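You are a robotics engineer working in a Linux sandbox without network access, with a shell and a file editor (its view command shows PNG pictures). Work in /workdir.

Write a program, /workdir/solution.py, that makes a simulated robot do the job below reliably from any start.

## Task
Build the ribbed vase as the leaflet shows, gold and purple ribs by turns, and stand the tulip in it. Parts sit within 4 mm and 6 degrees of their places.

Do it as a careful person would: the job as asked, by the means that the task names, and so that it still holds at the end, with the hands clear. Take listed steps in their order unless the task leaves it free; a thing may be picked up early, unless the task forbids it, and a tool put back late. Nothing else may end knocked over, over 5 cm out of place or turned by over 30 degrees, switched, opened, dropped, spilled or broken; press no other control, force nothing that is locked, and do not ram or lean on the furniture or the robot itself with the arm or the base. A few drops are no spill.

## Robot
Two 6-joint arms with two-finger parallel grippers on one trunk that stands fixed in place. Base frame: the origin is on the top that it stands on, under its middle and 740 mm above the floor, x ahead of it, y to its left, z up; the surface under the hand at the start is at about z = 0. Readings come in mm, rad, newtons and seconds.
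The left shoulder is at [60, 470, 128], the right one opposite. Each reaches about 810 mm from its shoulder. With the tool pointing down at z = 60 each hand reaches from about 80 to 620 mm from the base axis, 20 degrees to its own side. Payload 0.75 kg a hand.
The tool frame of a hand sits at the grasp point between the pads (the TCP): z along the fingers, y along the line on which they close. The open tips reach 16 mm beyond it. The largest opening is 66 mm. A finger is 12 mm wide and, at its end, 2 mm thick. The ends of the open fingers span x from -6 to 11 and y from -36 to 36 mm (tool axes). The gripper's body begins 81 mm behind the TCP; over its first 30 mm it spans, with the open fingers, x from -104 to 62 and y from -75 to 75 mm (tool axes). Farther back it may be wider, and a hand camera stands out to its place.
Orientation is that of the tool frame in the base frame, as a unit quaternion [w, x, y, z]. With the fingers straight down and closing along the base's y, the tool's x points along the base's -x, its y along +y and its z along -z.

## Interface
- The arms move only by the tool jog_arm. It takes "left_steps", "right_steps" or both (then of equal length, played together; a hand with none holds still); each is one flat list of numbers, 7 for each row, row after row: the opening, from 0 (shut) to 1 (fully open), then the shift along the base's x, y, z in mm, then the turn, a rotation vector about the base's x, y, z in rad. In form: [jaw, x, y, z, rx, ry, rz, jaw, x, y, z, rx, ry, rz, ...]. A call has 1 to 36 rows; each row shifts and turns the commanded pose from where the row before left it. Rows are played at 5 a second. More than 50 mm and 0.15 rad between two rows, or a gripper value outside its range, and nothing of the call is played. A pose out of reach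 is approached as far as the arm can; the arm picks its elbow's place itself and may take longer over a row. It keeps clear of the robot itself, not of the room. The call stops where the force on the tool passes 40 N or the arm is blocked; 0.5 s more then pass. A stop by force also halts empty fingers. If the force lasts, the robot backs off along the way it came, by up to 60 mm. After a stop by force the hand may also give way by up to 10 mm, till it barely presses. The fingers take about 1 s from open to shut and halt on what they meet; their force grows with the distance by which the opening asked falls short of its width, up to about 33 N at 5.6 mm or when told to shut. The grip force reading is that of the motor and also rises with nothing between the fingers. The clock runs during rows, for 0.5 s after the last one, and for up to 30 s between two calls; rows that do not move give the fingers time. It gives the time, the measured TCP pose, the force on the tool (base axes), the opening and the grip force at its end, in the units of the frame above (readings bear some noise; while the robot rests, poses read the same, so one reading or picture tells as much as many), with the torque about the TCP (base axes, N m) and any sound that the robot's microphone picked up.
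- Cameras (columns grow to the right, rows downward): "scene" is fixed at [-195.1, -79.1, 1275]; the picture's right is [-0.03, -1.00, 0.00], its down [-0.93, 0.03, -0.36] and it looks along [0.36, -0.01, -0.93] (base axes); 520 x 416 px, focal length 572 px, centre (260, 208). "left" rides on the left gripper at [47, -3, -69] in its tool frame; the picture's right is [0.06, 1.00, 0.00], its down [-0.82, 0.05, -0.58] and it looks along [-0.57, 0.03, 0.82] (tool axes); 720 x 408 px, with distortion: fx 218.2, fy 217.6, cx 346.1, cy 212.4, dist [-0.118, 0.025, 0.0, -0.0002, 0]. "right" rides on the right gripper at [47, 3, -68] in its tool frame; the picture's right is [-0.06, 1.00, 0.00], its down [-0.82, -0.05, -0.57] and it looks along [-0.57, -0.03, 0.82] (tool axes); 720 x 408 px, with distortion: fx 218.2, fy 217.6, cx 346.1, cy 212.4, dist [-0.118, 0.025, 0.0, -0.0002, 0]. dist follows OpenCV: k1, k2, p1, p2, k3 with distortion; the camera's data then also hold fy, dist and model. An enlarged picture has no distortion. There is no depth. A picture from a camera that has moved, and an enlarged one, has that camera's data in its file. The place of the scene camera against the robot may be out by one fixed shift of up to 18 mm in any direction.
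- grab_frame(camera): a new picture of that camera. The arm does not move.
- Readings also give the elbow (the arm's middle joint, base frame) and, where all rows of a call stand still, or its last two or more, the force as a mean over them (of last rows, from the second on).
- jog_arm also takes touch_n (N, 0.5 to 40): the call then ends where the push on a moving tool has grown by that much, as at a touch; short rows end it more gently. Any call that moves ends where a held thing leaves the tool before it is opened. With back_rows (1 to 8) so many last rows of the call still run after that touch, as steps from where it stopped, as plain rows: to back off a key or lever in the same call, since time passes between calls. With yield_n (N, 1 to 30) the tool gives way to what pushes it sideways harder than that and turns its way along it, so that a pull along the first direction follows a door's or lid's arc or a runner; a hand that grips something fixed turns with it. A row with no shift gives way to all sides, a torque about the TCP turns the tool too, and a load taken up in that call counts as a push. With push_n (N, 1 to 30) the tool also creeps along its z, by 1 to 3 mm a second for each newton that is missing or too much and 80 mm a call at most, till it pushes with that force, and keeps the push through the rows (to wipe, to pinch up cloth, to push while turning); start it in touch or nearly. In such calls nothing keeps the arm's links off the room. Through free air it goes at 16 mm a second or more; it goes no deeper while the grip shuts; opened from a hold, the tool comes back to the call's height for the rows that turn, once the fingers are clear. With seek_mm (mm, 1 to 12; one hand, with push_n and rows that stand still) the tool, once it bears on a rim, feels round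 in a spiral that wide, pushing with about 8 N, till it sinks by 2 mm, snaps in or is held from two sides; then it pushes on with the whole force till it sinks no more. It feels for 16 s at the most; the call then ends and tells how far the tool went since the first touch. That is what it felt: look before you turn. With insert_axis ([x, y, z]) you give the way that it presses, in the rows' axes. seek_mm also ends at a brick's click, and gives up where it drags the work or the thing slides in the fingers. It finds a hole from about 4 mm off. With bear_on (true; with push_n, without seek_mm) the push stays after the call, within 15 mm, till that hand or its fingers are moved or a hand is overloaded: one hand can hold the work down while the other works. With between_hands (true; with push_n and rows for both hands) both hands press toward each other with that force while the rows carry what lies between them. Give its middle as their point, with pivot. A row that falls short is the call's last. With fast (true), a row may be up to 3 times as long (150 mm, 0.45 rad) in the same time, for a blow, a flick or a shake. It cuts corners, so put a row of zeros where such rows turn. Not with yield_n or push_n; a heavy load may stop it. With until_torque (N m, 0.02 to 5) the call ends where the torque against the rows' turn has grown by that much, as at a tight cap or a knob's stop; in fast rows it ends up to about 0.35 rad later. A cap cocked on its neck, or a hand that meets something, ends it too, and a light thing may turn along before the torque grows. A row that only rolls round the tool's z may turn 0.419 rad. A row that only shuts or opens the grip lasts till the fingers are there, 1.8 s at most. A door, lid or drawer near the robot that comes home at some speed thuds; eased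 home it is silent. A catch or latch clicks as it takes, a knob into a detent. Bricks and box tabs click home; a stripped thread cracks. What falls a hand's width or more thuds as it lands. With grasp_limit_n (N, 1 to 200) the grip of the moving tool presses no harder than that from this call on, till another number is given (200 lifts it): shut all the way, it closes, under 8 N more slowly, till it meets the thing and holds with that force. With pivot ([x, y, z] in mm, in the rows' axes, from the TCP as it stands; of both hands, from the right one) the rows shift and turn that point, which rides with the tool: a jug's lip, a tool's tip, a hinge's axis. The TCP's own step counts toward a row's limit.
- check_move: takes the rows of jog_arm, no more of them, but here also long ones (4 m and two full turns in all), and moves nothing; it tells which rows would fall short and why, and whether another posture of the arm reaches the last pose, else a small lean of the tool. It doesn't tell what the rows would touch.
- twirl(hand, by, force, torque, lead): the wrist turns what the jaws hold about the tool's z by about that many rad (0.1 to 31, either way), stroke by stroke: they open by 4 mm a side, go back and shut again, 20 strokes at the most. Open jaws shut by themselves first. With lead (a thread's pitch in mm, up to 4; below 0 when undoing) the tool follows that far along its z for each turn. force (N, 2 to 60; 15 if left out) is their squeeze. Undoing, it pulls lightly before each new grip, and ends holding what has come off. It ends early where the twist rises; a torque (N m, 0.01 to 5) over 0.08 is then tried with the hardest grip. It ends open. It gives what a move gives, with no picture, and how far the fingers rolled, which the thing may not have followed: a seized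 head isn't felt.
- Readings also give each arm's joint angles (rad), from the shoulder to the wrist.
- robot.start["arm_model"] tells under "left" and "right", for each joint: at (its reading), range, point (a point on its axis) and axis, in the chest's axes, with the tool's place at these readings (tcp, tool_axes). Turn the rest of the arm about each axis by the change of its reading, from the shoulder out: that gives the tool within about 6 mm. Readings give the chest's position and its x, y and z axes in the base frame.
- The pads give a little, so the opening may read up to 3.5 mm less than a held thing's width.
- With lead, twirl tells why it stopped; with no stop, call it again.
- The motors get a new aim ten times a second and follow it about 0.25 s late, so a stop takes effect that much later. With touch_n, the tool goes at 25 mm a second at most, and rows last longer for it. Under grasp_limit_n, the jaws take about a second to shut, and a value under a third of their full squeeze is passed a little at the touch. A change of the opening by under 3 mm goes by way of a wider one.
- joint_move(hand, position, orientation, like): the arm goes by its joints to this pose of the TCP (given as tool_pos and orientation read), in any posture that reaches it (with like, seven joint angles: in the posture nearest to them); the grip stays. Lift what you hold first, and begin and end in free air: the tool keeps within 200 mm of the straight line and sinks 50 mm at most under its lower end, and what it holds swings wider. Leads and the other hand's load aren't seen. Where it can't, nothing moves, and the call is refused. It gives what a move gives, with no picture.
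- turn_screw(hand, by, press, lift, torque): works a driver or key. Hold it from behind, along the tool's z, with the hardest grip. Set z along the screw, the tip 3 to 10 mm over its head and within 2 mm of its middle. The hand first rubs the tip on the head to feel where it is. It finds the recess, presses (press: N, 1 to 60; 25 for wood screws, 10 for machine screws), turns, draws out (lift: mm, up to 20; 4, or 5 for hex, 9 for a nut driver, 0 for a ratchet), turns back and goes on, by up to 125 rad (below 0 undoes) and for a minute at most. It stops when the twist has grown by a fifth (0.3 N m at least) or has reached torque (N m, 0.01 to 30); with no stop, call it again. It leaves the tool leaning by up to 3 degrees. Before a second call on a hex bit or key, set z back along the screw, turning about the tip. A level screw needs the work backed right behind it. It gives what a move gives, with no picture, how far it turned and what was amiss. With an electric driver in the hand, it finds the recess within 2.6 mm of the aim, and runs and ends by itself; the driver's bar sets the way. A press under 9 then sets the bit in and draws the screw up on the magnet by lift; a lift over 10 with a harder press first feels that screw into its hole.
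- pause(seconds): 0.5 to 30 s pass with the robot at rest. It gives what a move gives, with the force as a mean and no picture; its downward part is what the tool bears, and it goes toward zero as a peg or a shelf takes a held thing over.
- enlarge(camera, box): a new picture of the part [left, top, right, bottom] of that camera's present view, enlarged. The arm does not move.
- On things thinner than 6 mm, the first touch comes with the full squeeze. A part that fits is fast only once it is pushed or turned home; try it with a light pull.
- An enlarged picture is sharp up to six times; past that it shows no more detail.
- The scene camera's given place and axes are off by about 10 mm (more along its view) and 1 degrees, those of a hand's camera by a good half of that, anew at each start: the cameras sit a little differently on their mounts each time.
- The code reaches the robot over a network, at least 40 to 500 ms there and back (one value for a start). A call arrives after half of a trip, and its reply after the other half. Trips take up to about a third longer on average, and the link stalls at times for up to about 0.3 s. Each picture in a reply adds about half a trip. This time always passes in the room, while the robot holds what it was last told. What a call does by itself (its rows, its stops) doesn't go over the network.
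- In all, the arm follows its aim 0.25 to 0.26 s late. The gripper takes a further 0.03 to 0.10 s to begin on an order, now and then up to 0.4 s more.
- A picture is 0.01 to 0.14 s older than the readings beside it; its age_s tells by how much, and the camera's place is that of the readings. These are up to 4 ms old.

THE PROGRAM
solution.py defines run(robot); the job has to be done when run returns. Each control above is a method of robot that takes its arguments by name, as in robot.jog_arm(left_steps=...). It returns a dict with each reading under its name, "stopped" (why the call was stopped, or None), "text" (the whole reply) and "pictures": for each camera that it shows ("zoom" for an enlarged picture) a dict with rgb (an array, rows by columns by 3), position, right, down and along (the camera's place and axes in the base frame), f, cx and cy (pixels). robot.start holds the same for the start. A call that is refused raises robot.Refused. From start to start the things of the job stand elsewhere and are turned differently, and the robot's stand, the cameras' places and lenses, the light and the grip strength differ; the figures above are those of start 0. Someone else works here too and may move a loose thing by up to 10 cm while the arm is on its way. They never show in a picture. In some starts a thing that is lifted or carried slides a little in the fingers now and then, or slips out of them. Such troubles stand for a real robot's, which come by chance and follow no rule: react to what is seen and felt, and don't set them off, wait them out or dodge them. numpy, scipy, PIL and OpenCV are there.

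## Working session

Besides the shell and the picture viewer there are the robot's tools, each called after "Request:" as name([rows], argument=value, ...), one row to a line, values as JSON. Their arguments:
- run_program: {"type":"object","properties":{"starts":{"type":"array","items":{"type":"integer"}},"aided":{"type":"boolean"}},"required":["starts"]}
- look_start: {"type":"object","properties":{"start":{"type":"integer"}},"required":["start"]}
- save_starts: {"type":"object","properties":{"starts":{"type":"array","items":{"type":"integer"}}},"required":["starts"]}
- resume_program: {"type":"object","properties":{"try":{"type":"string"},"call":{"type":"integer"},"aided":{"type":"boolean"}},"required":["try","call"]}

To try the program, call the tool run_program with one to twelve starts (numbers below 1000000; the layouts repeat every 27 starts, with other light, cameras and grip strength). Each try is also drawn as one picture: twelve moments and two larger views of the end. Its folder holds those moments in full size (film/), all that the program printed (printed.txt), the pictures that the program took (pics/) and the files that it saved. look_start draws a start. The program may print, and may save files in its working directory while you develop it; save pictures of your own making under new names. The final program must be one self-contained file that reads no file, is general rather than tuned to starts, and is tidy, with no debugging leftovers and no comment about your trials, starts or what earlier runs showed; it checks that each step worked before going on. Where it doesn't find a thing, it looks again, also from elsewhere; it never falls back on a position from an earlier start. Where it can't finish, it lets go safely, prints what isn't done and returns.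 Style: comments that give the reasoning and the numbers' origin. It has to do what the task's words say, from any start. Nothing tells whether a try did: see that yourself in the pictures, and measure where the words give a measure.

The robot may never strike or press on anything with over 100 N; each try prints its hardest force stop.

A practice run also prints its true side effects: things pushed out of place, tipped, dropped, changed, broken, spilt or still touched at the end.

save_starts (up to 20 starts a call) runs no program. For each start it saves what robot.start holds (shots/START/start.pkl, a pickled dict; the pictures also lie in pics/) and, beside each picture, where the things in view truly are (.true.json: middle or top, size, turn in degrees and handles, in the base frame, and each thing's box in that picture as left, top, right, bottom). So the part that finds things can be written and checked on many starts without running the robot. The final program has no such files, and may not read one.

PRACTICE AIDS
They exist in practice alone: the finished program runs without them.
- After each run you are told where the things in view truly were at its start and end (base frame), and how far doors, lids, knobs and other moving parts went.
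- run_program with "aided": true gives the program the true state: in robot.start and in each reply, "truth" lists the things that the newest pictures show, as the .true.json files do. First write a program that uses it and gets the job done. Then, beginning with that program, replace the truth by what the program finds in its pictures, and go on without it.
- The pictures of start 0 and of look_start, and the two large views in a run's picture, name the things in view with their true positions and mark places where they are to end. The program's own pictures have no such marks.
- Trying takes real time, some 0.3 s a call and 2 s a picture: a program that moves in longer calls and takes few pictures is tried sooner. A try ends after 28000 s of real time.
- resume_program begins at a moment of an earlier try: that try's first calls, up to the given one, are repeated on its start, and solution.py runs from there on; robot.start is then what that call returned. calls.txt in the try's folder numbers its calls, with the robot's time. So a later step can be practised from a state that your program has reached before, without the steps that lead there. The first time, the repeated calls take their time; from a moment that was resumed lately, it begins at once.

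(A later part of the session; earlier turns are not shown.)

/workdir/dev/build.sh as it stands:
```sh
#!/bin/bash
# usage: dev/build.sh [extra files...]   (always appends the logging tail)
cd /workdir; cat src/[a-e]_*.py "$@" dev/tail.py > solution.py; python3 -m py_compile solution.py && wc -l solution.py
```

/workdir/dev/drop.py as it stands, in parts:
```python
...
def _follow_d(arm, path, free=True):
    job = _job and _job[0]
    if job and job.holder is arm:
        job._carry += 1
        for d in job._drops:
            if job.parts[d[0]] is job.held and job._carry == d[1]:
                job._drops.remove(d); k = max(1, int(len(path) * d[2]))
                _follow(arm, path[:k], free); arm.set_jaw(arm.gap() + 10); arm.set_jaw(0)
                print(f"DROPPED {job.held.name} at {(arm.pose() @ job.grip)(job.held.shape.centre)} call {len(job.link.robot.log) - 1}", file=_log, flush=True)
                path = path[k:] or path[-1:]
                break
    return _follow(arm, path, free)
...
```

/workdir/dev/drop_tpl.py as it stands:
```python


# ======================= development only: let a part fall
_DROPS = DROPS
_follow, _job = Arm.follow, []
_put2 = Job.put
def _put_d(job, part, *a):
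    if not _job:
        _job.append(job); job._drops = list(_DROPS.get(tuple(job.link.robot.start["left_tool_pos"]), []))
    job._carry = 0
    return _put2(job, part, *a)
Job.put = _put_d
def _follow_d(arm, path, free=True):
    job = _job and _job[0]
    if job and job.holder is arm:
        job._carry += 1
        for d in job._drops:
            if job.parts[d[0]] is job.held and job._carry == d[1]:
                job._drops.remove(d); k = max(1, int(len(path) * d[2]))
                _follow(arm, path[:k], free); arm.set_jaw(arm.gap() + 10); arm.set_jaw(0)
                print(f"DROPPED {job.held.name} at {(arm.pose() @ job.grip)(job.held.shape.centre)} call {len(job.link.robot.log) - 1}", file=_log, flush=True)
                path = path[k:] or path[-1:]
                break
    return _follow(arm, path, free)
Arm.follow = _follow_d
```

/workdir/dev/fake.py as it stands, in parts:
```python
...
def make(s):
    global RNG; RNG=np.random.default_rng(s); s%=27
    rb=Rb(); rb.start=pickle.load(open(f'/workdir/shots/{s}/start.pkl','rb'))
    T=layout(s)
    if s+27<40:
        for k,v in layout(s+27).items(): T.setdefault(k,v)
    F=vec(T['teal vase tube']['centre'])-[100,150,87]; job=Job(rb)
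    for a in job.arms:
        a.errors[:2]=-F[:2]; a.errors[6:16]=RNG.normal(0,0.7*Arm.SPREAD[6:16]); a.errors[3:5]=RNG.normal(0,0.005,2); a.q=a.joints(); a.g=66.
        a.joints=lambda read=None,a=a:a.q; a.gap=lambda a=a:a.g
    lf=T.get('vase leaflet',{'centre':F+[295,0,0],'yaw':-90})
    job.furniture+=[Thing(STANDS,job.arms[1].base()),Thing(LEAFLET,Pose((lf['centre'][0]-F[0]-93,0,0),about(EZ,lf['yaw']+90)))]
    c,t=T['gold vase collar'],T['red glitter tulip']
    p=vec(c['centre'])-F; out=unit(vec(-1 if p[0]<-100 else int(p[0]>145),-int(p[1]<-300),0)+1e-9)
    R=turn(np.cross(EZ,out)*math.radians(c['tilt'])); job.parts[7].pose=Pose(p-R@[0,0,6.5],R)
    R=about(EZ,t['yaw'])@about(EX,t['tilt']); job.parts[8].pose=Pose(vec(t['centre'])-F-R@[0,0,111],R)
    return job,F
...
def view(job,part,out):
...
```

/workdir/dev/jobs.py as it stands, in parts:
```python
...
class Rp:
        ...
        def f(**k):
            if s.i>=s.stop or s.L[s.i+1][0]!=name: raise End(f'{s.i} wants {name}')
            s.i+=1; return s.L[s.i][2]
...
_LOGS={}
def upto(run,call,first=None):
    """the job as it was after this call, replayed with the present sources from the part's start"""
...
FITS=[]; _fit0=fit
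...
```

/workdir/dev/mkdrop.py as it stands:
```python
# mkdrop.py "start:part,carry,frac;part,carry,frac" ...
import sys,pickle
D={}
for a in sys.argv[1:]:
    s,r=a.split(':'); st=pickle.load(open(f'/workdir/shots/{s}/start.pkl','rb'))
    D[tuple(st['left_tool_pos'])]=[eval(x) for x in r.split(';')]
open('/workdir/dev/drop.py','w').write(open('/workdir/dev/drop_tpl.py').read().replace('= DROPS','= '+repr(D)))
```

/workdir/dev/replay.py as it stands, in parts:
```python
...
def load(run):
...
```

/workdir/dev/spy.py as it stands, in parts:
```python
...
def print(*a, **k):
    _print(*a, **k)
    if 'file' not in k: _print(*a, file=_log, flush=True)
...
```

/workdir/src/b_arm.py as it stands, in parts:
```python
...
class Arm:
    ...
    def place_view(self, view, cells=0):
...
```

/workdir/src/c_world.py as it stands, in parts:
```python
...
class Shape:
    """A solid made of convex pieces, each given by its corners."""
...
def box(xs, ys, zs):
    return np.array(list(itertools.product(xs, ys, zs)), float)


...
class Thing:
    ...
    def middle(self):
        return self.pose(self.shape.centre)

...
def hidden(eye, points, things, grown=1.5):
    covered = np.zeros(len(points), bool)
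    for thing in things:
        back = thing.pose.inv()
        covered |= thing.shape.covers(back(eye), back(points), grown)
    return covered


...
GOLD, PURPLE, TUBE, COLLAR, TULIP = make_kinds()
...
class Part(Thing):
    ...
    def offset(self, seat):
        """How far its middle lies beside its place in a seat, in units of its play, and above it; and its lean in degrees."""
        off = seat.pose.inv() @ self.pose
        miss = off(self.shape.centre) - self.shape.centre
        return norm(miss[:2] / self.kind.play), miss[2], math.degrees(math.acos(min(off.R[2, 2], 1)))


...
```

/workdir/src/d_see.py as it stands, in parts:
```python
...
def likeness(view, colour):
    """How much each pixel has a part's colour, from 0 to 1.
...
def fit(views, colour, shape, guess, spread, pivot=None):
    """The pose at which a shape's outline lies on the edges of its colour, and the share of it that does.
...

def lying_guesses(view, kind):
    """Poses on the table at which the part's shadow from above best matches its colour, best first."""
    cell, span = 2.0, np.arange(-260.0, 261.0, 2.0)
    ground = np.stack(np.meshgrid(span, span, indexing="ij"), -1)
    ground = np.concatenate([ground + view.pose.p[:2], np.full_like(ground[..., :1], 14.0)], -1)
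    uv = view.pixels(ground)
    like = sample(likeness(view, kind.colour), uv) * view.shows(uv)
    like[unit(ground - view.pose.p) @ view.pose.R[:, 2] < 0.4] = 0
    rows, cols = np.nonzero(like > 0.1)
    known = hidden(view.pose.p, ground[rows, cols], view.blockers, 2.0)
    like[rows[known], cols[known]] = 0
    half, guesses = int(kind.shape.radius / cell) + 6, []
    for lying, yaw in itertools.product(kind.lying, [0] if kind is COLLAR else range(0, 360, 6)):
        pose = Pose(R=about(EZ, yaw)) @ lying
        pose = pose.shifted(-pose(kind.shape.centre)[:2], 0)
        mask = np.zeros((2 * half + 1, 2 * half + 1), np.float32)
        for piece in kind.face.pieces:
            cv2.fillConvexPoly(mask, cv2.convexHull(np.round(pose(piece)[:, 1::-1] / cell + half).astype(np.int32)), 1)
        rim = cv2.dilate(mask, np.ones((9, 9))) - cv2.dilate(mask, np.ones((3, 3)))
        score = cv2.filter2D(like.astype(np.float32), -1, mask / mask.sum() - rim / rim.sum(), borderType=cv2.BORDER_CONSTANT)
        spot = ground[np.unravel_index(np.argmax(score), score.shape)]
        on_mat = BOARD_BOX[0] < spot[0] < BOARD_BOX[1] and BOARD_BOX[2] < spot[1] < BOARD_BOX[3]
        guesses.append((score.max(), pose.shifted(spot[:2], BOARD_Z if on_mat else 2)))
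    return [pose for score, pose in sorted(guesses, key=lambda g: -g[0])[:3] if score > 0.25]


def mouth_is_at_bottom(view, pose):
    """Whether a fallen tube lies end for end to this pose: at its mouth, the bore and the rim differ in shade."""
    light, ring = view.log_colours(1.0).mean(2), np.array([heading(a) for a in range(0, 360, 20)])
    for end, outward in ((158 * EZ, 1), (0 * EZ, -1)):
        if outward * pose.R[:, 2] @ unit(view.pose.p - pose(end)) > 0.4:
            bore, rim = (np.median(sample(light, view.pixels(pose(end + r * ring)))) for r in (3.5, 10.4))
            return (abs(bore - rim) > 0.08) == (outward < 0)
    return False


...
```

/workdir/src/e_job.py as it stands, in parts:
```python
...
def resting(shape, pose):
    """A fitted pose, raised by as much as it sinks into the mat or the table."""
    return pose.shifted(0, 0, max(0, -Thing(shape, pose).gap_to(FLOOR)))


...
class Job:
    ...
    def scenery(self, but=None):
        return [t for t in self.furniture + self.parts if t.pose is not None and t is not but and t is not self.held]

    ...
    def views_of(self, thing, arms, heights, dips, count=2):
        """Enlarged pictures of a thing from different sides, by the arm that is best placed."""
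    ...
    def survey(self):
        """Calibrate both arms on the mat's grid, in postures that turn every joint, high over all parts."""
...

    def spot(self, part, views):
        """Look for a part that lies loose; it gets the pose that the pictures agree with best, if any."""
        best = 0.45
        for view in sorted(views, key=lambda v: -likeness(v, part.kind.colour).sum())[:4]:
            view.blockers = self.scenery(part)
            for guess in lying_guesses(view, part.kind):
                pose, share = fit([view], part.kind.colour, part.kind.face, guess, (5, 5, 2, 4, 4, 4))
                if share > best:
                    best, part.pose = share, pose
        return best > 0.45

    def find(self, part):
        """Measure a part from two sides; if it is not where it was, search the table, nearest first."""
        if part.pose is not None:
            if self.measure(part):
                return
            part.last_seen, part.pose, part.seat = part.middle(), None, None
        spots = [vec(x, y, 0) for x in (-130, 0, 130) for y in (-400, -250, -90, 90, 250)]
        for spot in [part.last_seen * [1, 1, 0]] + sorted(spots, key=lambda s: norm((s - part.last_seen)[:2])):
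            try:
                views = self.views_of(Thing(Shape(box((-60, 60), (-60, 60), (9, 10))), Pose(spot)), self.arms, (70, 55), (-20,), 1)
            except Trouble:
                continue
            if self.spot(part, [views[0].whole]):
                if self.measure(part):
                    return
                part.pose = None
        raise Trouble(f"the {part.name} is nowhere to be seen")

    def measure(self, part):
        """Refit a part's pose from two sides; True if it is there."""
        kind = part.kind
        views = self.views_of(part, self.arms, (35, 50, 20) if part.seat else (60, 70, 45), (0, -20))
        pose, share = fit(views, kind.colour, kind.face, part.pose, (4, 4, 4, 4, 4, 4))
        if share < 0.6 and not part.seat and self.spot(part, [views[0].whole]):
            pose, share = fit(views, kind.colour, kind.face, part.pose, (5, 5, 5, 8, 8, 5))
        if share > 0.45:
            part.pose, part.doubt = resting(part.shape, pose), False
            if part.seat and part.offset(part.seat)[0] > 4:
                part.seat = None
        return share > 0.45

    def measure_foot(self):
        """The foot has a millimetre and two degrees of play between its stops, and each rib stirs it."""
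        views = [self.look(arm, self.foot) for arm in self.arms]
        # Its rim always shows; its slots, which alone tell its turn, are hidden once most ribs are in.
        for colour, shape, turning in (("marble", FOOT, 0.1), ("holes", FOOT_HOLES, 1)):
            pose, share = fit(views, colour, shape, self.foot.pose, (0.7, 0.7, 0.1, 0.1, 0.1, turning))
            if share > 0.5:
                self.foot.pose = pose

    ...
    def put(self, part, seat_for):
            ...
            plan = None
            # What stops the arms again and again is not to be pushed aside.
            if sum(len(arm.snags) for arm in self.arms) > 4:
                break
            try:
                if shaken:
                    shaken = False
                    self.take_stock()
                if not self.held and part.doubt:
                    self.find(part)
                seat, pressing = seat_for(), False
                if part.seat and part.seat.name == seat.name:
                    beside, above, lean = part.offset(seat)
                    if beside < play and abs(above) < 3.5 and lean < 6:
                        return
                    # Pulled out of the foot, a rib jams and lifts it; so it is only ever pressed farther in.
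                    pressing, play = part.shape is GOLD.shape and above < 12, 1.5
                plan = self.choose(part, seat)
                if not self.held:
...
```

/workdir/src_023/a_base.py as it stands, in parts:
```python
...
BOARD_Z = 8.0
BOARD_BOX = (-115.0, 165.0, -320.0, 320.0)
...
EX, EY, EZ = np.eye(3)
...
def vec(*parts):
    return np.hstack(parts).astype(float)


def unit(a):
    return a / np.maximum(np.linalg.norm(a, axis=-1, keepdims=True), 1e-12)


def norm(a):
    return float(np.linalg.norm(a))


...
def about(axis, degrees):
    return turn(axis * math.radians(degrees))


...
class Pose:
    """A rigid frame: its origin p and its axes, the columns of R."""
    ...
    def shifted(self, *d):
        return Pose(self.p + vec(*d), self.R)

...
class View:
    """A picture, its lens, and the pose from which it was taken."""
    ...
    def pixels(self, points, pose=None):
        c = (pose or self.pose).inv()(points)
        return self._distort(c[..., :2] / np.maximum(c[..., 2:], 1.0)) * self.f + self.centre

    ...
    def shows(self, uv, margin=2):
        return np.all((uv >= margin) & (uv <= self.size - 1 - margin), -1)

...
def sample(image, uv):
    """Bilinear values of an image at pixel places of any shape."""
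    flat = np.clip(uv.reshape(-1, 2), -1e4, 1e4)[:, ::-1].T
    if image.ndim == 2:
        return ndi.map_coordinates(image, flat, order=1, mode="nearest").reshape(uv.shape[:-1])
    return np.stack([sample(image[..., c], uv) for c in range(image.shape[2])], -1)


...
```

```bash
cd /workdir && cp -r src src_026 && python3 - <<'E'
p='src/d_see.py'; s=open(p).read()
old=s[s.index("def lying_guesses"):s.index("def mouth_is_at_bottom")]
new='''def lying_guesses(view, kind):
    """Poses on the table at which the part's shadow, cast from the camera, best matches its colour; best first."""
    cell, span, eye, level = 2.0, np.arange(-260.0, 261.0, 2.0), view.pose.p, 14.0
    ground = np.stack(np.broadcast_arrays(eye[0] + span[:, None], eye[1] + span, level), -1)
    uv = view.pixels(ground)
    like = (sample(likeness(view, kind.colour), uv) * view.shows(uv)).astype(np.float32)
    like[unit(ground - eye) @ view.pose.R[:, 2] < 0.4] = 0
    rows, cols = np.nonzero(like > 0.1)
    known = hidden(eye, ground[rows, cols], view.blockers, 2.0)
    like[rows[known], cols[known]] = 0

    def peak(score):
        return ground[np.unravel_index(np.argmax(score), score.shape)]

    # Which way the shadow falls is taken from where the colour is thickest.
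    away = peak(cv2.GaussianBlur(like, (0, 0), 8)) - eye
    # A fallen rib can also come to rest on an edge, upright or leaning.
    rolls = range(0, 180, 45) if kind.shape is GOLD.shape else [0]
    half, guesses = int(kind.shape.radius / cell) + 15, []
    for lying, roll, yaw in itertools.product(kind.lying, rolls, [0] if kind is COLLAR else range(0, 360, 6)):
        pose = Pose(R=about(EZ, yaw) @ lying.R @ about(EZ, roll))
        pose = pose.shifted(-pose(kind.shape.centre)[:2], BOARD_Z - pose(kind.shape.corners)[:, 2].min())
        mask = np.zeros((2 * half + 1, 2 * half + 1), np.float32)
        for corners in map(pose, kind.face.pieces):
            shadow = corners + (corners + away) * (corners[:, 2:] - level) / (eye[2] - corners[:, 2:])
            cv2.fillConvexPoly(mask, cv2.convexHull(np.round(shadow[:, 1::-1] / cell + half).astype(np.int32)), 1)
        rim = cv2.dilate(mask, np.ones((9, 9))) - cv2.dilate(mask, np.ones((3, 3)))
        score = cv2.filter2D(like, -1, mask / mask.sum() - rim / rim.sum(), borderType=cv2.BORDER_CONSTANT)
        spot = peak(score)[:2]
        on_mat = np.all((spot > BOARD_BOX[::2]) & (spot < BOARD_BOX[1::2]))
        guesses.append((score.max(), pose.shifted(spot, 0 if on_mat else 2 - BOARD_Z)))
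    return [pose for score, pose in sorted(guesses, key=lambda g: -g[0])[:3 * len(rolls)] if score > 0.25]


'''
open(p,'w').write(s.replace(old,new))
E
cat > /tmp/q.py <<'E'
exec(open('/workdir/dev/jobs.py').read())
run=sys.argv[1]; c0,c1=int(sys.argv[2]),int(sys.argv[3])
j=upto(run,c0); L=_LOGS[run]; part=j.part; part.pose=None
F=vec(*[t for t in L[0][2]['truth'] if 'foot' in t['name']][0]['centre'][:2],0)
for i in range(c0+1,c1):
    n,k,r=L[i]; j.link.state.update(r)
    if n=='grab_frame':
        a=j.arms[k['camera']=='right']; v=a.place_view(View(r['pictures'][k['camera']])); v.blockers=j.scenery(part)
        t=time.time(); G=lying_guesses(v,part.kind); t=time.time()-t
        out=[]
        for g in G:
            p,s=_fit0([v],part.kind.colour,part.kind.face,g,(5,5,2,4,4,4)); out.append((round(s,2),p(part.shape.centre).round(),round(math.degrees(math.asin(p.R[2,0])))))
        print(i,k['camera'],v.pose.p.round(),f'{t:.1f}s',sorted(out,key=lambda o:-o[0])[:3])
print([ (vec(t['centre'])-F,t['tilt']) for t in L[c0+9][2]['truth'] or [] if 'gold vase rib' in t['name']])
E
python3 /tmp/q.py 026_start106 90 150
```

```text
Traceback (most recent call last):
  File "/tmp/q.py", line 3, in <module>
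    j=upto(run,c0); L=_LOGS[run]; part=j.part; part.pose=None
  File "<string>", line 30, in upto
  File "<string>", line 1759, in put
  File "<string>", line 1596, in take
  File "<string>", line 1225, in go
  File "<string>", line 1230, in traverse
  File "<string>", line 538, in follow
  File "<string>", line 625, in follow
AttributeError: 'Arm' object has no attribute 'anchors'. Did you mean: 'anchor'?
```

```bash
cd /workdir && echo "Arm.anchors=math.inf" >> dev/jobs.py && python3 /tmp/q.py 026_start106 90 150
```

```text
replay ended: 84 wants grab_frame
91 left [ 95. 127. 211.] 5.2s [(np.float64(0.73), array([ 26., 160.,  36.]), 85), (np.float64(0.71), array([ 26., 160.,  36.]), 85), (np.float64(0.66), array([ 24., 164.,  36.]), 86)]
94 left [-49.  67. 173.] 5.7s []
97 left [-33. 188. 176.] 5.6s [(np.float64(0.41), array([87., 40., 10.]), 3), (np.float64(0.38), array([87., 40., 10.]), 4), (np.float64(0.36), array([49., 81., 39.]), 81)]
100 left [-35. 151. 202.] 5.3s [(np.float64(0.78), array([114., 110.,  35.]), -72), (np.float64(0.76), array([118., 111.,  36.]), -73), (np.float64(0.75), array([126., 111.,  36.]), 74)]
103 left [115.  24. 201.] 5.5s [(np.float64(0.8), array([ 97., 121.,  36.]), -82), (np.float64(0.57), array([ 68., 126.,  30.]), 41), (np.float64(0.56), array([ 68., 127.,  30.]), 40)]
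106 left [ 53.  40. 177.] 5.2s [(np.float64(0.85), array([ 97., 121.,  36.]), -83), (np.float64(0.85), array([ 97., 121.,  36.]), -83), (np.float64(0.77), array([137., 137.,  27.]), -46)]
109 left [ 45. 260. 225.] 5.5s [(np.float64(0.88), array([96., 90., 10.]), 13), (np.float64(0.82), array([95., 89., 10.]), 13), (np.float64(0.78), array([95., 89.,  9.]), 13)]
113 right [ -42. -162.  244.] 5.3s []
116 right [  84. -137.  198.] 6.0s []
119 right [-73.  59. 198.] 5.7s []
123 right [-83. -40. 193.] 5.4s []
128 left [-68. 250. 197.] 5.6s [(np.float64(0.36), array([ 45., 122.,  36.]), 85), (np.float64(0.36), array([ 46., 123.,  36.]), 87), (np.float64(0.31), array([63., 93., 36.]), -81)]
131 left [ 64. 250. 200.] 5.4s [(np.float64(0.54), array([112.,  94.,  11.]), -1), (np.float64(0.42), array([173.,  90.,  25.]), 43), (np.float64(0.4), array([175.,  89.,  24.]), 43)]
135 right [ -84. -272.  245.] 5.3s []
139 left [-82. 299. 196.] 5.6s [(np.float64(0.7), array([106.,  69.,  11.]), -1), (np.float64(0.7), array([104.,  70.,  11.]), 0), (np.float64(0.62), array([95., 78., 11.]), -2)]
143 right [ 45.  -3. 184.] 5.5s [(np.float64(0.73), array([159., 150.,  29.]), 39), (np.float64(0.72), array([158., 149.,  30.]), 39), (np.float64(0.66), array([134., 140.,  29.]), -36)]
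146 right [169. -39. 152.] 5.2s [(np.float64(0.54), array([ 19., 177.,  10.]), 4), (np.float64(0.52), array([ 20., 175.,  11.]), 4), (np.float64(0.49), array([ 30., 164.,  10.]), 0)]
149 right [  65. -232.  196.] 5.4s []
[(array([  0., -41.,  88.]), 0), (array([104., 118.,  35.]), 104), (array([-35., 245.,  84.]), 0)]
```

```bash
cd /workdir && python3 - <<'E'
p='src/d_see.py'; s=open(p).read()
s=s.replace('''    like[rows[known], cols[known]] = 0

''','''    like[rows[known], cols[known]] = 0
    if like.sum() < 20:
        return []

''')
open(p,'w').write(s)
p='src/e_job.py'; s=open(p).read()
old=s[s.index("    def spot(self"):s.index("    def measure_foot")]
new='''    def spot(self, part, views):
        """Look for a part that lies loose; it gets the pose that the pictures agree with best, if any.

        Two views are taken to be aimed at it, so both have to agree; of more, any one will do."""
        best = 0.45
        for view in views:
            view.blockers = self.scenery(part)
        for view in sorted(views, key=lambda v: -likeness(v, part.kind.colour).sum())[:4]:
            for guess in lying_guesses(view, part.kind):
                pose, share = fit(views if len(views) == 2 else [view], part.kind.colour, part.kind.face, guess, (5, 5, 2, 4, 4, 4))
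                if share > best:
                    best, part.pose = share, pose
        return best > 0.45

    def find(self, part):
        """Measure a part from two sides; if it is not where it was, search the table, nearest first."""
        if part.pose is not None:
            if self.measure(part):
                return True
            part.last_seen, part.pose, part.seat = part.middle(), None, None
        spots = [vec(x, y, 0) for x in (-130, 0, 130) for y in (-400, -250, -90, 90, 250)]
        spots = [part.last_seen * [1, 1, 0]] + sorted(spots, key=lambda s: norm((s - part.last_seen)[:2]))
        for heights, spot in itertools.product(((70, 55), (45, 35)), spots):
            try:
                views = self.views_of(Thing(Shape(box((-60, 60), (-60, 60), (9, 10))), Pose(spot)), self.arms, heights, (-20,), 1)
                if self.spot(part, [views[0].whole]) and self.measure(part):
                    return True
            except Trouble as trouble:
                print(trouble)
            part.pose = None
        return False

    def measure(self, part):
        """Refit a part's pose from two sides; True if it is there."""
        kind = part.kind
        views = self.views_of(part, self.arms, (35, 50, 20) if part.seat else (60, 70, 45), (0, -20))
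        pose, share = fit(views, kind.colour, kind.face, part.pose, (4, 4, 4, 4, 4, 4))
        if share < 0.6 and not part.seat and self.spot(part, [view.whole for view in views]):
            pose, share = fit(views, kind.colour, kind.face, part.pose, (5, 5, 5, 8, 8, 5))
        if share > 0.45:
            part.pose, part.doubt = resting(part.shape, pose), False
            if part.seat and part.offset(part.seat)[0] > 4:
                part.seat = None
        return share > 0.45

'''
s=s.replace(old,new)
s=s.replace('''                if not self.held and part.doubt:
                    self.find(part)
''','''                if not self.held and part.doubt and not self.find(part):
                    print(f"the {part.name} is nowhere to be seen")
                    break
''')
open(p,'w').write(s)
E
cat > /tmp/q.py <<'E'
exec(open('/workdir/dev/jobs.py').read())
run=sys.argv[1]; c0,c1=int(sys.argv[2]),int(sys.argv[3])
j=upto(run,c0); L=_LOGS[run]; part=j.part; part.pose=None; j.held=j.hold=None
F=vec(*[t for t in L[0][2]['truth'] if 'foot' in t['name']][0]['centre'][:2],0)
last=None
for i in range(c0+1,c1):
    n,k,r=L[i]; j.link.state.update(r)
    if n=='grab_frame':
        a=j.arms[k['camera']=='right']; v=a.place_view(View(r['pictures'][k['camera']]))
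        if last and last[1]==k['camera']:
            FITS.clear(); part.pose=None; ok=j.spot(part,[last[0],v])
            print(i,ok,round(max([f['result'][1] for f in FITS]+[0]),2),ok and (part.middle().round(),round(math.degrees(math.asin(part.pose.R[2,0])))),[ (vec(t['centre'])-F,t['tilt']) for t in r['truth'] or [] if 'gold vase rib' in t['name'] and t['tilt']>20])
        last=v,k['camera']
E
python3 /tmp/q.py 026_start106 90 150
```

```text
replay ended: 84 wants grab_frame
94 False 0.4 False []
97 False 0.41 False []
100 True 0.68 (array([117., 111.,  36.]), -73) [(array([101., 118.,  35.]), 99)]
103 True 0.67 (array([ 97., 121.,  36.]), -81) [(array([ 97., 117.,  35.]), 90)]
106 True 0.81 (array([ 97., 121.,  35.]), -83) [(array([ 97., 117.,  35.]), 90)]
109 True 0.73 (array([ 97., 121.,  35.]), -84) [(array([ 97., 117.,  35.]), 90)]
116 False 0 False [(array([ 97., 117.,  35.]), 90)]
119 False 0 False [(array([ 97., 117.,  35.]), 90)]
123 False 0 False [(array([ 97., 117.,  35.]), 90)]
131 False 0.35 False [(array([ 97., 117.,  35.]), 90)]
146 True 0.5 (array([160., 143.,  36.]), 48) [(array([ 97., 117.,  35.]), 90)]
149 True 0.54 (array([ 19., 177.,  10.]), 4) [(array([ 97., 117.,  35.]), 90)]
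```

```bash
cd /workdir && ls runs | tr '\n' ' '; cat dev/replay.py; cat > /tmp/q.py <<'E'
exec(open('/workdir/dev/jobs.py').read())
for run in sys.argv[1:]:
    L=load(run); rb=Rp(L,0,18); rb.start=L[0][2]; j=Job(rb)
    try: j.survey()
    except Exception as e: print(run,'EXC',repr(e)); continue
    T={}
    for n,k,r in L[:19]:
        for t in r.get('truth') or []: T[t['name']]=t
    F=vec(*T['marble vase foot']['centre'][:2],0)
    print(run,[ (p.middle()+F-T[n]['centre']).round() if p.pose else None for p,n in zip(j.parts[-2:],('gold vase collar','red glitter tulip'))],[round(max([f['result'][1] for f in FITS if f['colour']==c]+[0]),2) for c in('yellow','tulip')],flush=True); FITS.clear()
E
```

```text
003_start3 004_start3 005_start3 006_start11 006_start2 006_start6 007_start2 008_start2 009_start2 010_start2 011_start2 012_start2 013_start11 013_start14 013_start2 013_start6 014_start11 014_start2 014_start6 015_start2 016_start2 017_start11 017_start6 018_start3 018_start5 019_start21 019_start4 019_start5 019_start8 020_start1 020_start3 021_start41 021_start43 021_start52 021_start56 021_start59 021_start62 023_start100 023_start101 023_start102 023_start103 023_start104 023_start105 024_start100 024_start102 024_start105 024_start106 024_start107 025_start200 025_start201 025_start202 025_start203 026_start106 026_start108 026_start109 026_start110 026_start111 import pickle, cv2, glob, numpy as np
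def load(run):
    path=sorted(glob.glob(f'/workdir/runs/{run}*/log.pkl'))[-1]
    L=pickle.load(open(path,'rb'))
    files={}
    for f in sorted(glob.glob(path[:-7]+'pics/*.png'),key=lambda f:int(f.split('/')[-1].split('_')[0])): files.setdefault(f.split('_')[-1][:-4],[]).append(f)
    for n,k,r in L:
        for c,p in r['pictures'].items():
            if 'rgb' not in p: p['file']=files[c].pop(0); p['rgb']=cv2.imread(p['file'])[...,::-1].copy()
    return L
class End(BaseException): pass
class Replay:
    replay=True
    class Refused(Exception): pass
    def __init__(s,run): s.L=load(run); s.start=s.L[0][2]; s.i=0
    def __getattr__(s,name):
        def f(**k):
            s.i+=1
            if s.i>=len(s.L) or s.L[s.i][0]!=name: raise End(f'{s.i} {name}')
            return s.L[s.i][2]
        return f
```

```bash
cd /workdir && (python3 /tmp/q.py 020_start1 020_start3 021_start41 021_start43 021_start52 021_start56 021_start59 021_start62 023_start100 > /tmp/o1 2>&1 &  python3 /tmp/q.py 023_start101 023_start103 023_start104 024_start102 024_start105 024_start107 026_start108 026_start109 026_start110 026_start111 > /tmp/o2 2>&1; wait; cat /tmp/o1 /tmp/o2)
```

```text
020_start1 [None, array([ 1.,  2., -2.])] [0, np.float64(0.98)]
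020_start3 [array([ 3., -0., -1.]), array([ 1., -0.,  0.])] [np.float64(1.0), np.float64(0.87)]
021_start41 [array([-0., -1., -0.]), array([  6.,   2., -10.])] [np.float64(0.65), np.float64(0.96)]
021_start43 [array([-1.,  3.,  1.]), array([-2., -3., -1.])] [np.float64(0.81), np.float64(0.96)]
021_start52 [array([ 1., -2., -2.]), array([-1., -2.,  2.])] [np.float64(1.0), np.float64(0.95)]
021_start56 [array([-2., -1., -6.]), array([ 2., -5., -0.])] [np.float64(0.8), np.float64(0.86)]
021_start59 [array([-0., -0., -1.]), array([ 0., -2.,  4.])] [np.float64(0.67), np.float64(0.87)]
021_start62 [array([-0., -0., -1.]), array([-0., -1.,  3.])] [np.float64(0.67), np.float64(0.86)]
023_start100 [None, array([ 0., -1., -0.])] [0, np.float64(0.95)]
023_start101 [array([ 1., -2., -0.]), array([ 3., -0., -2.])] [np.float64(0.68), np.float64(0.99)]
023_start103 [array([-1., -2., -1.]), array([ 2., -0.,  0.])] [np.float64(0.95), np.float64(0.96)]
023_start104 [array([ 2., -3., -0.]), array([ 1., -5., -1.])] [np.float64(0.78), np.float64(0.9)]
024_start102 [array([ 1., -0., -1.]), array([ 2.,  4., -0.])] [np.float64(1.0), np.float64(0.99)]
024_start105 [array([ 0., -3., -4.]), array([ 1., -2.,  3.])] [np.float64(0.93), np.float64(0.86)]
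024_start107 [None, array([-1., -3., -0.])] [np.float64(0.14), np.float64(0.91)]
026_start108 [None, array([-2., -4., -0.])] [0, np.float64(0.96)]
026_start109 [array([ 1., -2., -1.]), array([ 1.,  3., -2.])] [np.float64(0.56), np.float64(0.93)]
026_start110 [array([-2., -1., -6.]), array([ 2., -7., -1.])] [np.float64(0.85), np.float64(0.88)]
026_start111 [array([ 2., -1., -0.]), array([0., 1., 1.])] [np.float64(0.8), np.float64(0.68)]
```

```bash
cd /workdir && for r in 020_start1 023_start100 024_start107 026_start108 026_start109 021_start41 021_start56; do head -1 runs/$r/spy.txt | cut -c1-220; done; sed -n '/== collar/,/== tulip/p' runs/026_start108/spy.txt | cut -c1-200
```

```text
[39 #18] survey fixes [6, 6] leaflet [188.   0.   0.] est [ 117.2 -260.9   14.3] err [ 1.2 -1.9 -0.7] tilt 2/0 yaw 1/87 | est [  64.2 -160.3   16.1] err [ 1.2  3.7 -2.9] tilt 92/86 yaw 179/-179[0.87, 0.64, 0.37, 0.65]
[40 #18] survey fixes [5, 5] leaflet [204.   0.   0.] est [-127.4 -147.3    8.5] err [-2.4 -0.3 -4.5] tilt 10/12 yaw -1/-118 | est [107.3 -40.8  17.4] err [-0.7 -1.8 -0.6] tilt 96/85 yaw -51/-53[0.42, 0.57, 0.54, 0.54]
[38 #18] survey fixes [7, 7] leaflet [204.   0.   0.] none | est [111.8 -88.7  17.1] err [-1.2 -3.7 -0.9] tilt 95/85 yaw -45/-49[0.9, 0.6, 0.61, 0.48]
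[35 #18] survey fixes [7, 7] leaflet [204.   0.   0.] est [  -1.2 -307.7   13.6] err [-0.2 -0.7 -1.4] tilt 4/0 yaw 2/-161 | est [100.9 -37.9  16.9] err [-2.1 -3.9 -1.1] tilt 95/86 yaw -47/-50[0.96, 0.54, 0.54, 0.53]
[38 #18] survey fixes [7, 7] leaflet [187.   0.   0.] est [ 117.5 -261.4   14.5] err [ 1.5 -2.4 -0.5] tilt 5/0 yaw 1/87 | est [  63.8 -161.    16.3] err [ 0.8  3.  -2.7] tilt 91/86 yaw 179/-179[0.78, 0.91, 0.47, 0.77]
[35 #18] survey fixes [7, 6] leaflet [197.   0.   0.] est [  83.  -310.5   14.7] err [ 0.  -1.5 -0.3] tilt 1/0 yaw 0/-89 | est [  60.2 -112.    17.8] err [  6.2  -2.  -10.2] tilt 91/92 yaw 121/121[0.94, 0.82, 0.44, 0.44]
[35 #18] survey fixes [6, 6] leaflet [204.   0.   0.] est [-120.8 -255.3    8.4] err [-1.8 -1.3 -5.6] tilt 15/15 yaw -1/-170 | est [ 145.8 -122.    17.2] err [ 2.8 -1.  -1.8] tilt 94/86 yaw -7/-9[0.38, 0.72, 0.73, 0.39]
== collar from call 464
[1205 #470] measure collar True est [  -1.2 -308.1   14.7] err [-0.2 -1.1 -0.3] tilt 0/0 yaw 2/-161 [0.9]
[1205 #470] choose collar right>collar score -0 at [ 0.   0.  17.5] z [ 0.  0. -1.] drop 0
[1222 #478] take gap 57.9 [0.87] slip [ 0.  -0.  -0.8  0.   0.   0. ]
[1250 #488] measure_grip est [  2.1  -1.3 196.2] err [ 0.1 -2.3  0.2] tilt 1/1 yaw -16/-179 tip moved [-1.7 -0.6  0.7] turned [ 0.8  0.  -0.1] [0.92]
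[1282 #501] lower True est [  1.8   2.1 148.4] err [-0.2 -1.9 -0.6] tilt 1/1 yaw -16/-180 calls 12
[1305 #511] measure collar True est [  0.2   0.9 149.2] err [-0.8 -0.1  0.2] tilt 0/0 yaw 1/-180 [0.77] off [0.1 0.5 0.2]
== tulip from call 511
```

```bash
cd /workdir && cat > /tmp/q3.py <<'E'
exec(open('/workdir/dev/jobs.py').read())
new=lying_guesses
src=open('/workdir/src_026/d_see.py').read(); src=src[src.index('def lying_guesses'):src.index('def mouth_is')]
exec(src.replace('def lying_guesses','def old').replace('    return [pose','    print("old",[(round(float(s),2),p.p.round()) for s,p in guesses]) if kind is COLLAR else 0\n    return [pose'))
src=open('/workdir/src/d_see.py').read(); src=src[src.index('def lying_guesses'):src.index('def mouth_is')]
exec(src.replace('def lying_guesses','def new').replace('    return [pose','    print("   new",[(round(float(s),2),p.p.round()) for s,p in guesses],away.round(),like.sum()) if kind is COLLAR else 0\n    return [pose'))
def lying_guesses(v,k):
    if k is not COLLAR: return []
    old(v,k); return new(v,k)
for run in sys.argv[1:]:
    print(run)
    L=load(run); rb=Rp(L,0,18); rb.start=L[0][2]; j=Job(rb); j.survey()
E
python3 /tmp/q3.py 026_start108 020_start1 023_start100
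```

```text
026_start108
old [(0.03, array([160.,  60.,   8.]))]
   new [(0.05, array([156.,  62.,   8.]))] [ 148.  -12. -297.] 168.37788
old [(0.31, array([   1., -312.,    8.]))]
   new [(0.24, array([  -1., -310.,    8.]))] [  58. -172. -290.] 334.36014
old [(0.07, array([ 86., 349.,   2.]))]
   new [(0.08, array([ 86., 369.,   2.]))] [ 110.  260. -286.] 468.45056
old [(0.06, array([122., 347.,   2.]))]
   new [(0.08, array([124., 349.,   2.]))] [ 176.  208. -241.] 564.0762
020_start1
old [(0.08, array([-48., 524.,   2.]))]
   new [(0.08, array([-48., 520.,   2.]))] [ 106.  114. -281.] 1172.6847
old [(0.25, array([ 117., -259.,    8.]))]
   new [(0.2, array([ 117., -261.,    8.]))] [ 110. -244. -285.] 247.43192
old [(0.07, array([-155.,  332.,    2.]))]
   new [(0.08, array([-153.,  330.,    2.]))] [  66.  260. -273.] 453.0575
old [(0.08, array([-16., 375.,   2.]))]
   new [(0.1, array([122., 367.,   2.]))] [ 172.  260. -287.] 574.9222
023_start100
old [(0.06, array([-154.,  327.,    2.]))]
   new [(0.06, array([-154.,  323.,    2.]))] [  68.  260. -280.] 487.48166
old [(0.04, array([198., -39.,   2.]))]
   new [(0.05, array([ 152., -117.,    8.]))] [ 196.   26. -288.] 178.6994
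old [(0.06, array([125., 346.,   2.]))]
   new [(0.07, array([ 89., 352.,   2.]))] [ 102.  158. -292.] 849.56036
old [(0.07, array([ 86., 349.,   2.]))]
   new [(0.07, array([ 86., 349.,   2.]))] [ 100.  212. -289.] 358.6387
```

```bash
cd /workdir && python3 - <<'E'
p='src/d_see.py'; s=open(p).read()
s=s.replace('''    """Poses on the table at which the part's shadow, cast from the camera, best matches its colour; best first."""''','''    """The (score, pose) pairs on the table at which the part's shadow, cast from the camera, best matches its colour."""''')
s=s.replace('''    return [pose for score, pose in sorted(guesses, key=lambda g: -g[0])[:3 * len(rolls)] if score > 0.25]
''','''    # Bare wood scores up to 0.1 for the gold parts.
    return [guess for guess in sorted(guesses, key=lambda g: -g[0])[:3 * len(rolls)] if guess[0] > 0.15]
''')
open(p,'w').write(s)
p='src/e_job.py'; s=open(p).read()
old=s[s.index("        best = 0.45\n        for view in views:"):s.index("    def find(self")]
new='''        best, guesses = 0.45, []
        for view in views:
            view.blockers = self.scenery(part)
            guesses += [(score, guess, views if len(views) == 2 else [view]) for score, guess in lying_guesses(view, part.kind)]
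        for _, guess, witnesses in sorted(guesses, key=lambda g: -g[0])[:20]:
            pose, share = fit(witnesses, part.kind.colour, part.kind.face, guess, (5, 5, 2, 4, 4, 4))
            if share > best:
                best, part.pose = share, pose
        return best > 0.45

'''
open(p,'w').write(s.replace(old,new))
E
cat > /tmp/q.py <<'E'
exec(open('/workdir/dev/jobs.py').read())
for run in sys.argv[1:]:
    L=load(run); rb=Rp(L,0,18); rb.start=L[0][2]; j=Job(rb); t0=time.time()
    try: j.survey()
    except Exception as e: print(run,'EXC',repr(e)); continue
    T={}
    for n,k,r in L[:19]:
        for t in r.get('truth') or []: T[t['name']]=t
    F=vec(*T['marble vase foot']['centre'][:2],0)
    print(run,[ (p.middle()+F-T[n]['centre']).round() if p.pose else None for p,n in zip(j.parts[-2:],('gold vase collar','red glitter tulip'))],[round(float(max([f['result'][1] for f in FITS if f['colour']==c]+[0])),2) for c in('yellow','tulip')],round(time.time()-t0),flush=True); FITS.clear()
E
(python3 /tmp/q.py 020_start1 020_start3 021_start41 021_start43 021_start52 021_start56 021_start59 021_start62 023_start100 > /tmp/o1 2>&1 &  python3 /tmp/q.py 023_start101 023_start103 023_start104 024_start102 024_start105 024_start107 026_start108 026_start109 026_start110 026_start111 > /tmp/o2 2>&1; wait; cat /tmp/o1 /tmp/o2)
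```

```text
020_start1 [array([ 2., -1., -1.]), array([ 1.,  2., -2.])] [1.0, 0.98] 11
020_start3 [array([ 3., -0., -1.]), array([ 1., -0.,  0.])] [1.0, 0.87] 12
021_start41 [array([ 1., -2., -1.]), array([  6.,   2., -10.])] [0.99, 0.96] 12
021_start43 [array([ 0., -4.,  2.]), array([-2., -3., -1.])] [0.88, 0.96] 15
021_start52 [array([ 1., -2., -2.]), array([-1.,  0.,  4.])] [1.0, 0.95] 15
021_start56 [array([-2., -1., -6.]), array([ 3.,  1., -1.])] [0.8, 0.91] 14
021_start59 [array([ 2., -2., -0.]), array([ 0., -2.,  4.])] [0.88, 0.87] 15
021_start62 [array([ 1., -2., -1.]), array([-0., -1.,  3.])] [0.99, 0.86] 16
023_start100 [array([-3., -0., -4.]), array([ 0., -1., -0.])] [0.82, 0.95] 16
023_start101 [array([ 2., -2., -1.]), array([ 3., -0., -2.])] [0.99, 0.99] 14
023_start103 [array([-1., -2., -1.]), array([ 2., -0.,  0.])] [0.95, 0.96] 14
023_start104 [array([ 1., -2., -1.]), array([ 1., -5., -1.])] [1.0, 0.9] 16
024_start102 [array([ 1., -0., -1.]), array([ 2.,  4., -0.])] [1.0, 0.99] 15
024_start105 [array([ 0., -3., -4.]), array([ 1., -2.,  3.])] [0.93, 0.86] 14
024_start107 [array([ 1., -3., -3.]), array([-1., -3., -0.])] [0.98, 0.91] 13
026_start108 [array([-0., -3.,  1.]), array([-2., -4., -0.])] [0.79, 0.96] 15
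026_start109 [array([ 2., -2., -1.]), array([ 1.,  3., -2.])] [1.0, 0.93] 13
026_start110 [array([-2., -1., -6.]), array([ 3.,  1., -1.])] [0.85, 0.93] 14
026_start111 [array([ 1.,  1., -0.]), array([ 2., -0.,  0.])] [0.81, 0.72] 12
```

```bash
cd /workdir && sed -i 's/arm.set_jaw(arm.gap() + 10); arm.set_jaw(0)/arm.set_jaw(arm.gap() + 16); job.link.call("pause", seconds=1); arm.set_jaw(0)/' dev/drop_tpl.py && python3 dev/mkdrop.py "111:5,3,0.3" "112:4,3,0.5" "114:2,3,0.3" "115:0,3,0.6" && dev/build.sh dev/spy.py dev/drop.py
```

```text
1927 solution.py
```

Request:
run_program(starts=[111,112,114,115,117,118], aided=true)

```text
start 111: the program ran to its end; ended at 900 s after 396 calls; force stops 1, the hardest at 40 N; side effects: vase rib is still touched; picture: runs/027_start111/film.png
truly, at the start (base frame, mm): gold vase rib middle [180.0, 135.0, 84.0], turned -180.0 degrees; purple vase rib middle [180.0, -135.0, 84.0], turned -180.0 degrees; gold vase rib middle [190.0, 190.0, 84.0], turned 0.0 degrees; purple vase rib middle [190.0, -190.0, 84.0], turned 0.0 degrees; gold vase rib middle [180.0, 245.0, 84.0], turned -180.0 degrees; purple vase rib middle [180.0, -245.0, 84.0], turned -180.0 degrees; teal vase tube middle [315.0, 150.0, 87.0], turned -90.0 degrees; gold vase collar middle [335.0, 75.0, 15.0], turned 8.0 degrees; red glitter tulip middle [338.0, -101.0, 19.0], turned 179.0 degrees
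truly, at the end (base frame, mm): gold vase rib middle [215.0, -42.0, 88.0], turned -90.0 degrees; purple vase rib middle [215.0, 40.0, 88.0], turned 90.0 degrees; gold vase rib middle [251.0, 19.0, 88.0], turned 30.0 degrees; purple vase rib middle [251.0, -21.0, 88.0], turned -30.0 degrees; gold vase rib middle [180.0, 19.0, 88.0], turned 150.0 degrees; purple vase rib middle [178.0, -22.0, 103.0], turned -148.0 degrees; teal vase tube middle [316.0, 148.0, 87.0], turned -90.0 degrees; gold vase collar middle [336.0, 73.0, 15.0], turned 8.0 degrees; red glitter tulip middle [338.0, -102.0, 19.0], turned 179.0 degrees; marble vase foot middle [215.0, -1.0, 19.0], turned -90.0 degrees; teal project board middle [241.0, -2.0, 22.0], turned -90.0 degrees; vase leaflet middle [504.0, -39.0, 133.0], turned -93.0 degrees
a move was cut short: stopped in row 15 (right hand): the force on the tool passed its limit at 40 N (the readings are from after the stop); the commanded pose is now the measured one
the right arm has no clear way
the right arm has no clear way
the right arm has no clear way
the right arm has no clear way
the right arm has no clear way
the right arm has no clear way
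the right arm has no clear way
the right arm has no clear way
the right arm has no clear way
the right arm has no clear way
the right arm has no clear way
the right arm has no clear way
the right arm has no clear way
the right arm has no clear way
the right arm has no clear way
not done: the purple rib 3 is not in its place
not done: the right arm has no clear way

start 112: the program ran to its end; ended at 1662 s after 662 calls; force stops 0; side effects: none; picture: runs/027_start112/film.png
truly, at the start (base frame, mm): gold vase rib middle [230.0, 35.0, 84.0], turned 180.0 degrees; purple vase rib middle [230.0, -235.0, 84.0], turned 180.0 degrees; gold vase rib middle [240.0, 90.0, 84.0], turned 0.0 degrees; purple vase rib middle [240.0, -290.0, 84.0], turned 0.0 degrees; gold vase rib middle [230.0, 145.0, 84.0], turned 180.0 degrees; purple vase rib middle [230.0, -345.0, 84.0], turned 180.0 degrees; teal vase tube middle [365.0, 50.0, 87.0], turned -90.0 degrees; gold vase collar middle [233.0, -441.0, 11.0], turned -82.0 degrees; red glitter tulip middle [378.0, -140.0, 18.0], turned -39.0 degrees; marble vase foot middle [265.0, -100.0, 19.0], turned -90.0 degrees; teal project board middle [290.0, -100.0, 22.0], turned -90.0 degrees; vase leaflet middle [564.0, -89.0, 133.0], turned -91.0 degrees
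truly, at the end (base frame, mm): gold vase rib middle [266.0, -140.0, 88.0], turned -90.0 degrees; purple vase rib middle [267.0, -58.0, 88.0], turned 90.0 degrees; gold vase rib middle [302.0, -79.0, 88.0], turned 30.0 degrees; purple vase rib middle [302.0, -120.0, 88.0], turned -30.0 degrees; gold vase rib middle [231.0, -79.0, 88.0], turned 150.0 degrees; purple vase rib middle [231.0, -120.0, 88.0], turned -150.0 degrees; teal vase tube middle [266.0, -100.0, 93.0], turned -88.0 degrees; gold vase collar middle [267.0, -99.0, 149.0], turned -156.0 degrees; red glitter tulip middle [265.0, -97.0, 129.0], turned -169.0 degrees; marble vase foot middle [266.0, -100.0, 19.0], turned -90.0 degrees; teal project board middle [290.0, -100.0, 22.0], turned -90.0 degrees
the purple rib 2 slipped out of the fingers

start 114: the program ran to its end; ended at 1687 s after 679 calls; force stops 0; side effects: none; picture: runs/027_start114/film.png
truly, at the start (base frame, mm): gold vase rib middle [230.0, 35.0, 84.0], turned 180.0 degrees; purple vase rib middle [230.0, -235.0, 84.0], turned 180.0 degrees; gold vase rib middle [240.0, 90.0, 84.0], turned 0.0 degrees; purple vase rib middle [240.0, -290.0, 84.0], turned 0.0 degrees; gold vase rib middle [230.0, 145.0, 84.0], turned 180.0 degrees; purple vase rib middle [230.0, -345.0, 84.0], turned 180.0 degrees; teal vase tube middle [365.0, 50.0, 87.0], turned -90.0 degrees; gold vase collar middle [376.0, -402.0, 15.0], turned 38.0 degrees; red glitter tulip middle [368.0, -175.0, 16.0], turned 118.0 degrees; marble vase foot middle [265.0, -100.0, 19.0], turned -90.0 degrees; teal project board middle [290.0, -100.0, 22.0], turned -90.0 degrees; vase leaflet middle [560.0, -100.0, 133.0], turned -90.0 degrees
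truly, at the end (base frame, mm): gold vase rib middle [268.0, -150.0, 88.0], turned -88.0 degrees; purple vase rib middle [265.0, -67.0, 88.0], turned 92.0 degrees; gold vase rib middle [302.0, -87.0, 88.0], turned 32.0 degrees; purple vase rib middle [304.0, -128.0, 88.0], turned -28.0 degrees; gold vase rib middle [231.0, -90.0, 88.0], turned 152.0 degrees; purple vase rib middle [232.0, -130.0, 88.0], turned -148.0 degrees; teal vase tube middle [267.0, -108.0, 93.0], turned 77.0 degrees; gold vase collar middle [378.0, -409.0, 15.0], turned 38.0 degrees; red glitter tulip middle [372.0, -182.0, 16.0], turned 123.0 degrees; marble vase foot middle [267.0, -109.0, 19.0], turned -88.0 degrees; teal project board middle [291.0, -109.0, 22.0], turned -90.0 degrees
no grasp brings the tube to its place
no grasp brings the tube to its place
no grasp brings the tube to its place
no grasp brings the tube to its place
no grasp brings the tube to its place
no grasp brings the tube to its place
no grasp brings the tube to its place
no grasp brings the tube to its place
no grasp brings the tube to its place
no grasp brings the tube to its place
no grasp brings the tube to its place
no grasp brings the tube to its place
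no grasp brings the tube to its place
no grasp brings the tube to its place
not done: the tube is not in its place

start 115: the program ran to its end; ended at 1726 s after 636 calls; force stops 0; side effects: none; picture: runs/027_start115/film.png
truly, at the start (base frame, mm): gold vase rib middle [230.0, 35.0, 84.0], turned -180.0 degrees; purple vase rib middle [230.0, -235.0, 84.0], turned -180.0 degrees; gold vase rib middle [240.0, 90.0, 84.0], turned 0.0 degrees; purple vase rib middle [240.0, -290.0, 84.0], turned 0.0 degrees; gold vase rib middle [230.0, 145.0, 84.0], turned -180.0 degrees; purple vase rib middle [230.0, -345.0, 84.0], turned -180.0 degrees; teal vase tube middle [365.0, 50.0, 87.0], turned -90.0 degrees; gold vase collar middle [407.0, -381.0, 15.0], turned 152.0 degrees; red glitter tulip middle [329.0, -221.0, 19.0], turned 148.0 degrees; marble vase foot middle [265.0, -100.0, 19.0], turned -90.0 degrees; teal project board middle [290.0, -100.0, 22.0], turned -90.0 degrees; vase leaflet middle [551.0, -110.0, 133.0], turned -88.0 degrees
truly, at the end (base frame, mm): gold vase rib middle [267.0, -141.0, 88.0], turned -90.0 degrees; purple vase rib middle [266.0, -59.0, 88.0], turned 90.0 degrees; gold vase rib middle [302.0, -79.0, 88.0], turned 31.0 degrees; purple vase rib middle [302.0, -120.0, 88.0], turned -30.0 degrees; gold vase rib middle [231.0, -80.0, 88.0], turned 151.0 degrees; purple vase rib middle [231.0, -120.0, 88.0], turned -150.0 degrees; teal vase tube middle [266.0, -100.0, 93.0], turned -114.0 degrees; gold vase collar middle [266.0, -100.0, 149.0], turned 137.0 degrees; red glitter tulip middle [268.0, -101.0, 129.0], turned 150.0 degrees; marble vase foot middle [266.0, -100.0, 19.0], turned -90.0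 degrees; teal project board middle [290.0, -100.0, 22.0], turned -90.0 degrees
the gold rib 1 slipped out of the fingers

start 117: the program ran to its end; ended at 1444 s after 531 calls; force stops 0; side effects: none; picture: runs/027_start117/film.png
truly, at the start (base frame, mm): gold vase rib middle [180.0, 35.0, 84.0], turned -180.0 degrees; purple vase rib middle [180.0, -235.0, 84.0], turned -180.0 degrees; gold vase rib middle [190.0, 90.0, 84.0], turned 0.0 degrees; purple vase rib middle [190.0, -290.0, 84.0], turned 0.0 degrees; gold vase rib middle [180.0, 145.0, 84.0], turned -180.0 degrees; purple vase rib middle [180.0, -345.0, 84.0], turned -180.0 degrees; teal vase tube middle [315.0, 50.0, 87.0], turned -90.0 degrees; gold vase collar middle [341.0, -347.0, 15.0], turned 126.0 degrees; red glitter tulip middle [375.0, -209.0, 15.0], turned 165.0 degrees; vase leaflet middle [510.0, -100.0, 133.0], turned -90.0 degrees; marble vase foot middle [215.0, -100.0, 19.0], turned -90.0 degrees; teal project board middle [240.0, -100.0, 22.0], turned -90.0 degrees
truly, at the end (base frame, mm): gold vase rib middle [215.0, -140.0, 88.0], turned -91.0 degrees; purple vase rib middle [217.0, -58.0, 88.0], turned 89.0 degrees; gold vase rib middle [252.0, -79.0, 88.0], turned 29.0 degrees; purple vase rib middle [251.0, -120.0, 88.0], turned -31.0 degrees; gold vase rib middle [181.0, -78.0, 88.0], turned 149.0 degrees; purple vase rib middle [180.0, -119.0, 88.0], turned -151.0 degrees; teal vase tube middle [216.0, -99.0, 93.0], turned 59.0 degrees; gold vase collar middle [216.0, -98.0, 149.0], turned -72.0 degrees; red glitter tulip middle [213.0, -100.0, 129.0], turned 140.0 degrees; marble vase foot middle [216.0, -99.0, 19.0], turned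 -91.0 degrees; teal project board middle [240.0, -100.0, 22.0], turned -90.0 degrees

start 118: the program ran to its end; ended at 2004 s after 767 calls; force stops 0; side effects: none; picture: runs/027_start118/film.png
truly, at the start (base frame, mm): gold vase rib middle [230.0, 35.0, 84.0], turned -180.0 degrees; purple vase rib middle [230.0, -235.0, 84.0], turned -180.0 degrees; gold vase rib middle [240.0, 90.0, 84.0], turned 0.0 degrees; purple vase rib middle [240.0, -290.0, 84.0], turned 0.0 degrees; gold vase rib middle [230.0, 145.0, 84.0], turned -180.0 degrees; purple vase rib middle [230.0, -345.0, 84.0], turned -180.0 degrees; teal vase tube middle [365.0, 50.0, 87.0], turned -90.0 degrees; gold vase collar middle [317.0, -400.0, 15.0], turned 23.0 degrees; red glitter tulip middle [388.0, -129.0, 19.0], turned 26.0 degrees; marble vase foot middle [265.0, -100.0, 19.0], turned -90.0 degrees; teal project board middle [290.0, -100.0, 22.0], turned -90.0 degrees; vase leaflet middle [560.0, -100.0, 133.0], turned -90.0 degrees
truly, at the end (base frame, mm): gold vase rib middle [266.0, -139.0, 88.0], turned -90.0 degrees; purple vase rib middle [265.0, -57.0, 88.0], turned 91.0 degrees; gold vase rib middle [301.0, -78.0, 88.0], turned 30.0 degrees; purple vase rib middle [301.0, -119.0, 88.0], turned -30.0 degrees; gold vase rib middle [230.0, -78.0, 88.0], turned 150.0 degrees; purple vase rib middle [230.0, -119.0, 88.0], turned -150.0 degrees; teal vase tube middle [265.0, -98.0, 93.0], turned 165.0 degrees; gold vase collar middle [266.0, -98.0, 149.0], turned -44.0 degrees; red glitter tulip middle [267.0, -100.0, 129.0], turned -85.0 degrees; marble vase foot middle [266.0, -98.0, 19.0], turned -90.0 degrees; teal project board middle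 [290.0, -100.0, 22.0], turned -90.0 degrees
the purple rib 1 does not go in
no camera can be brought into view
```

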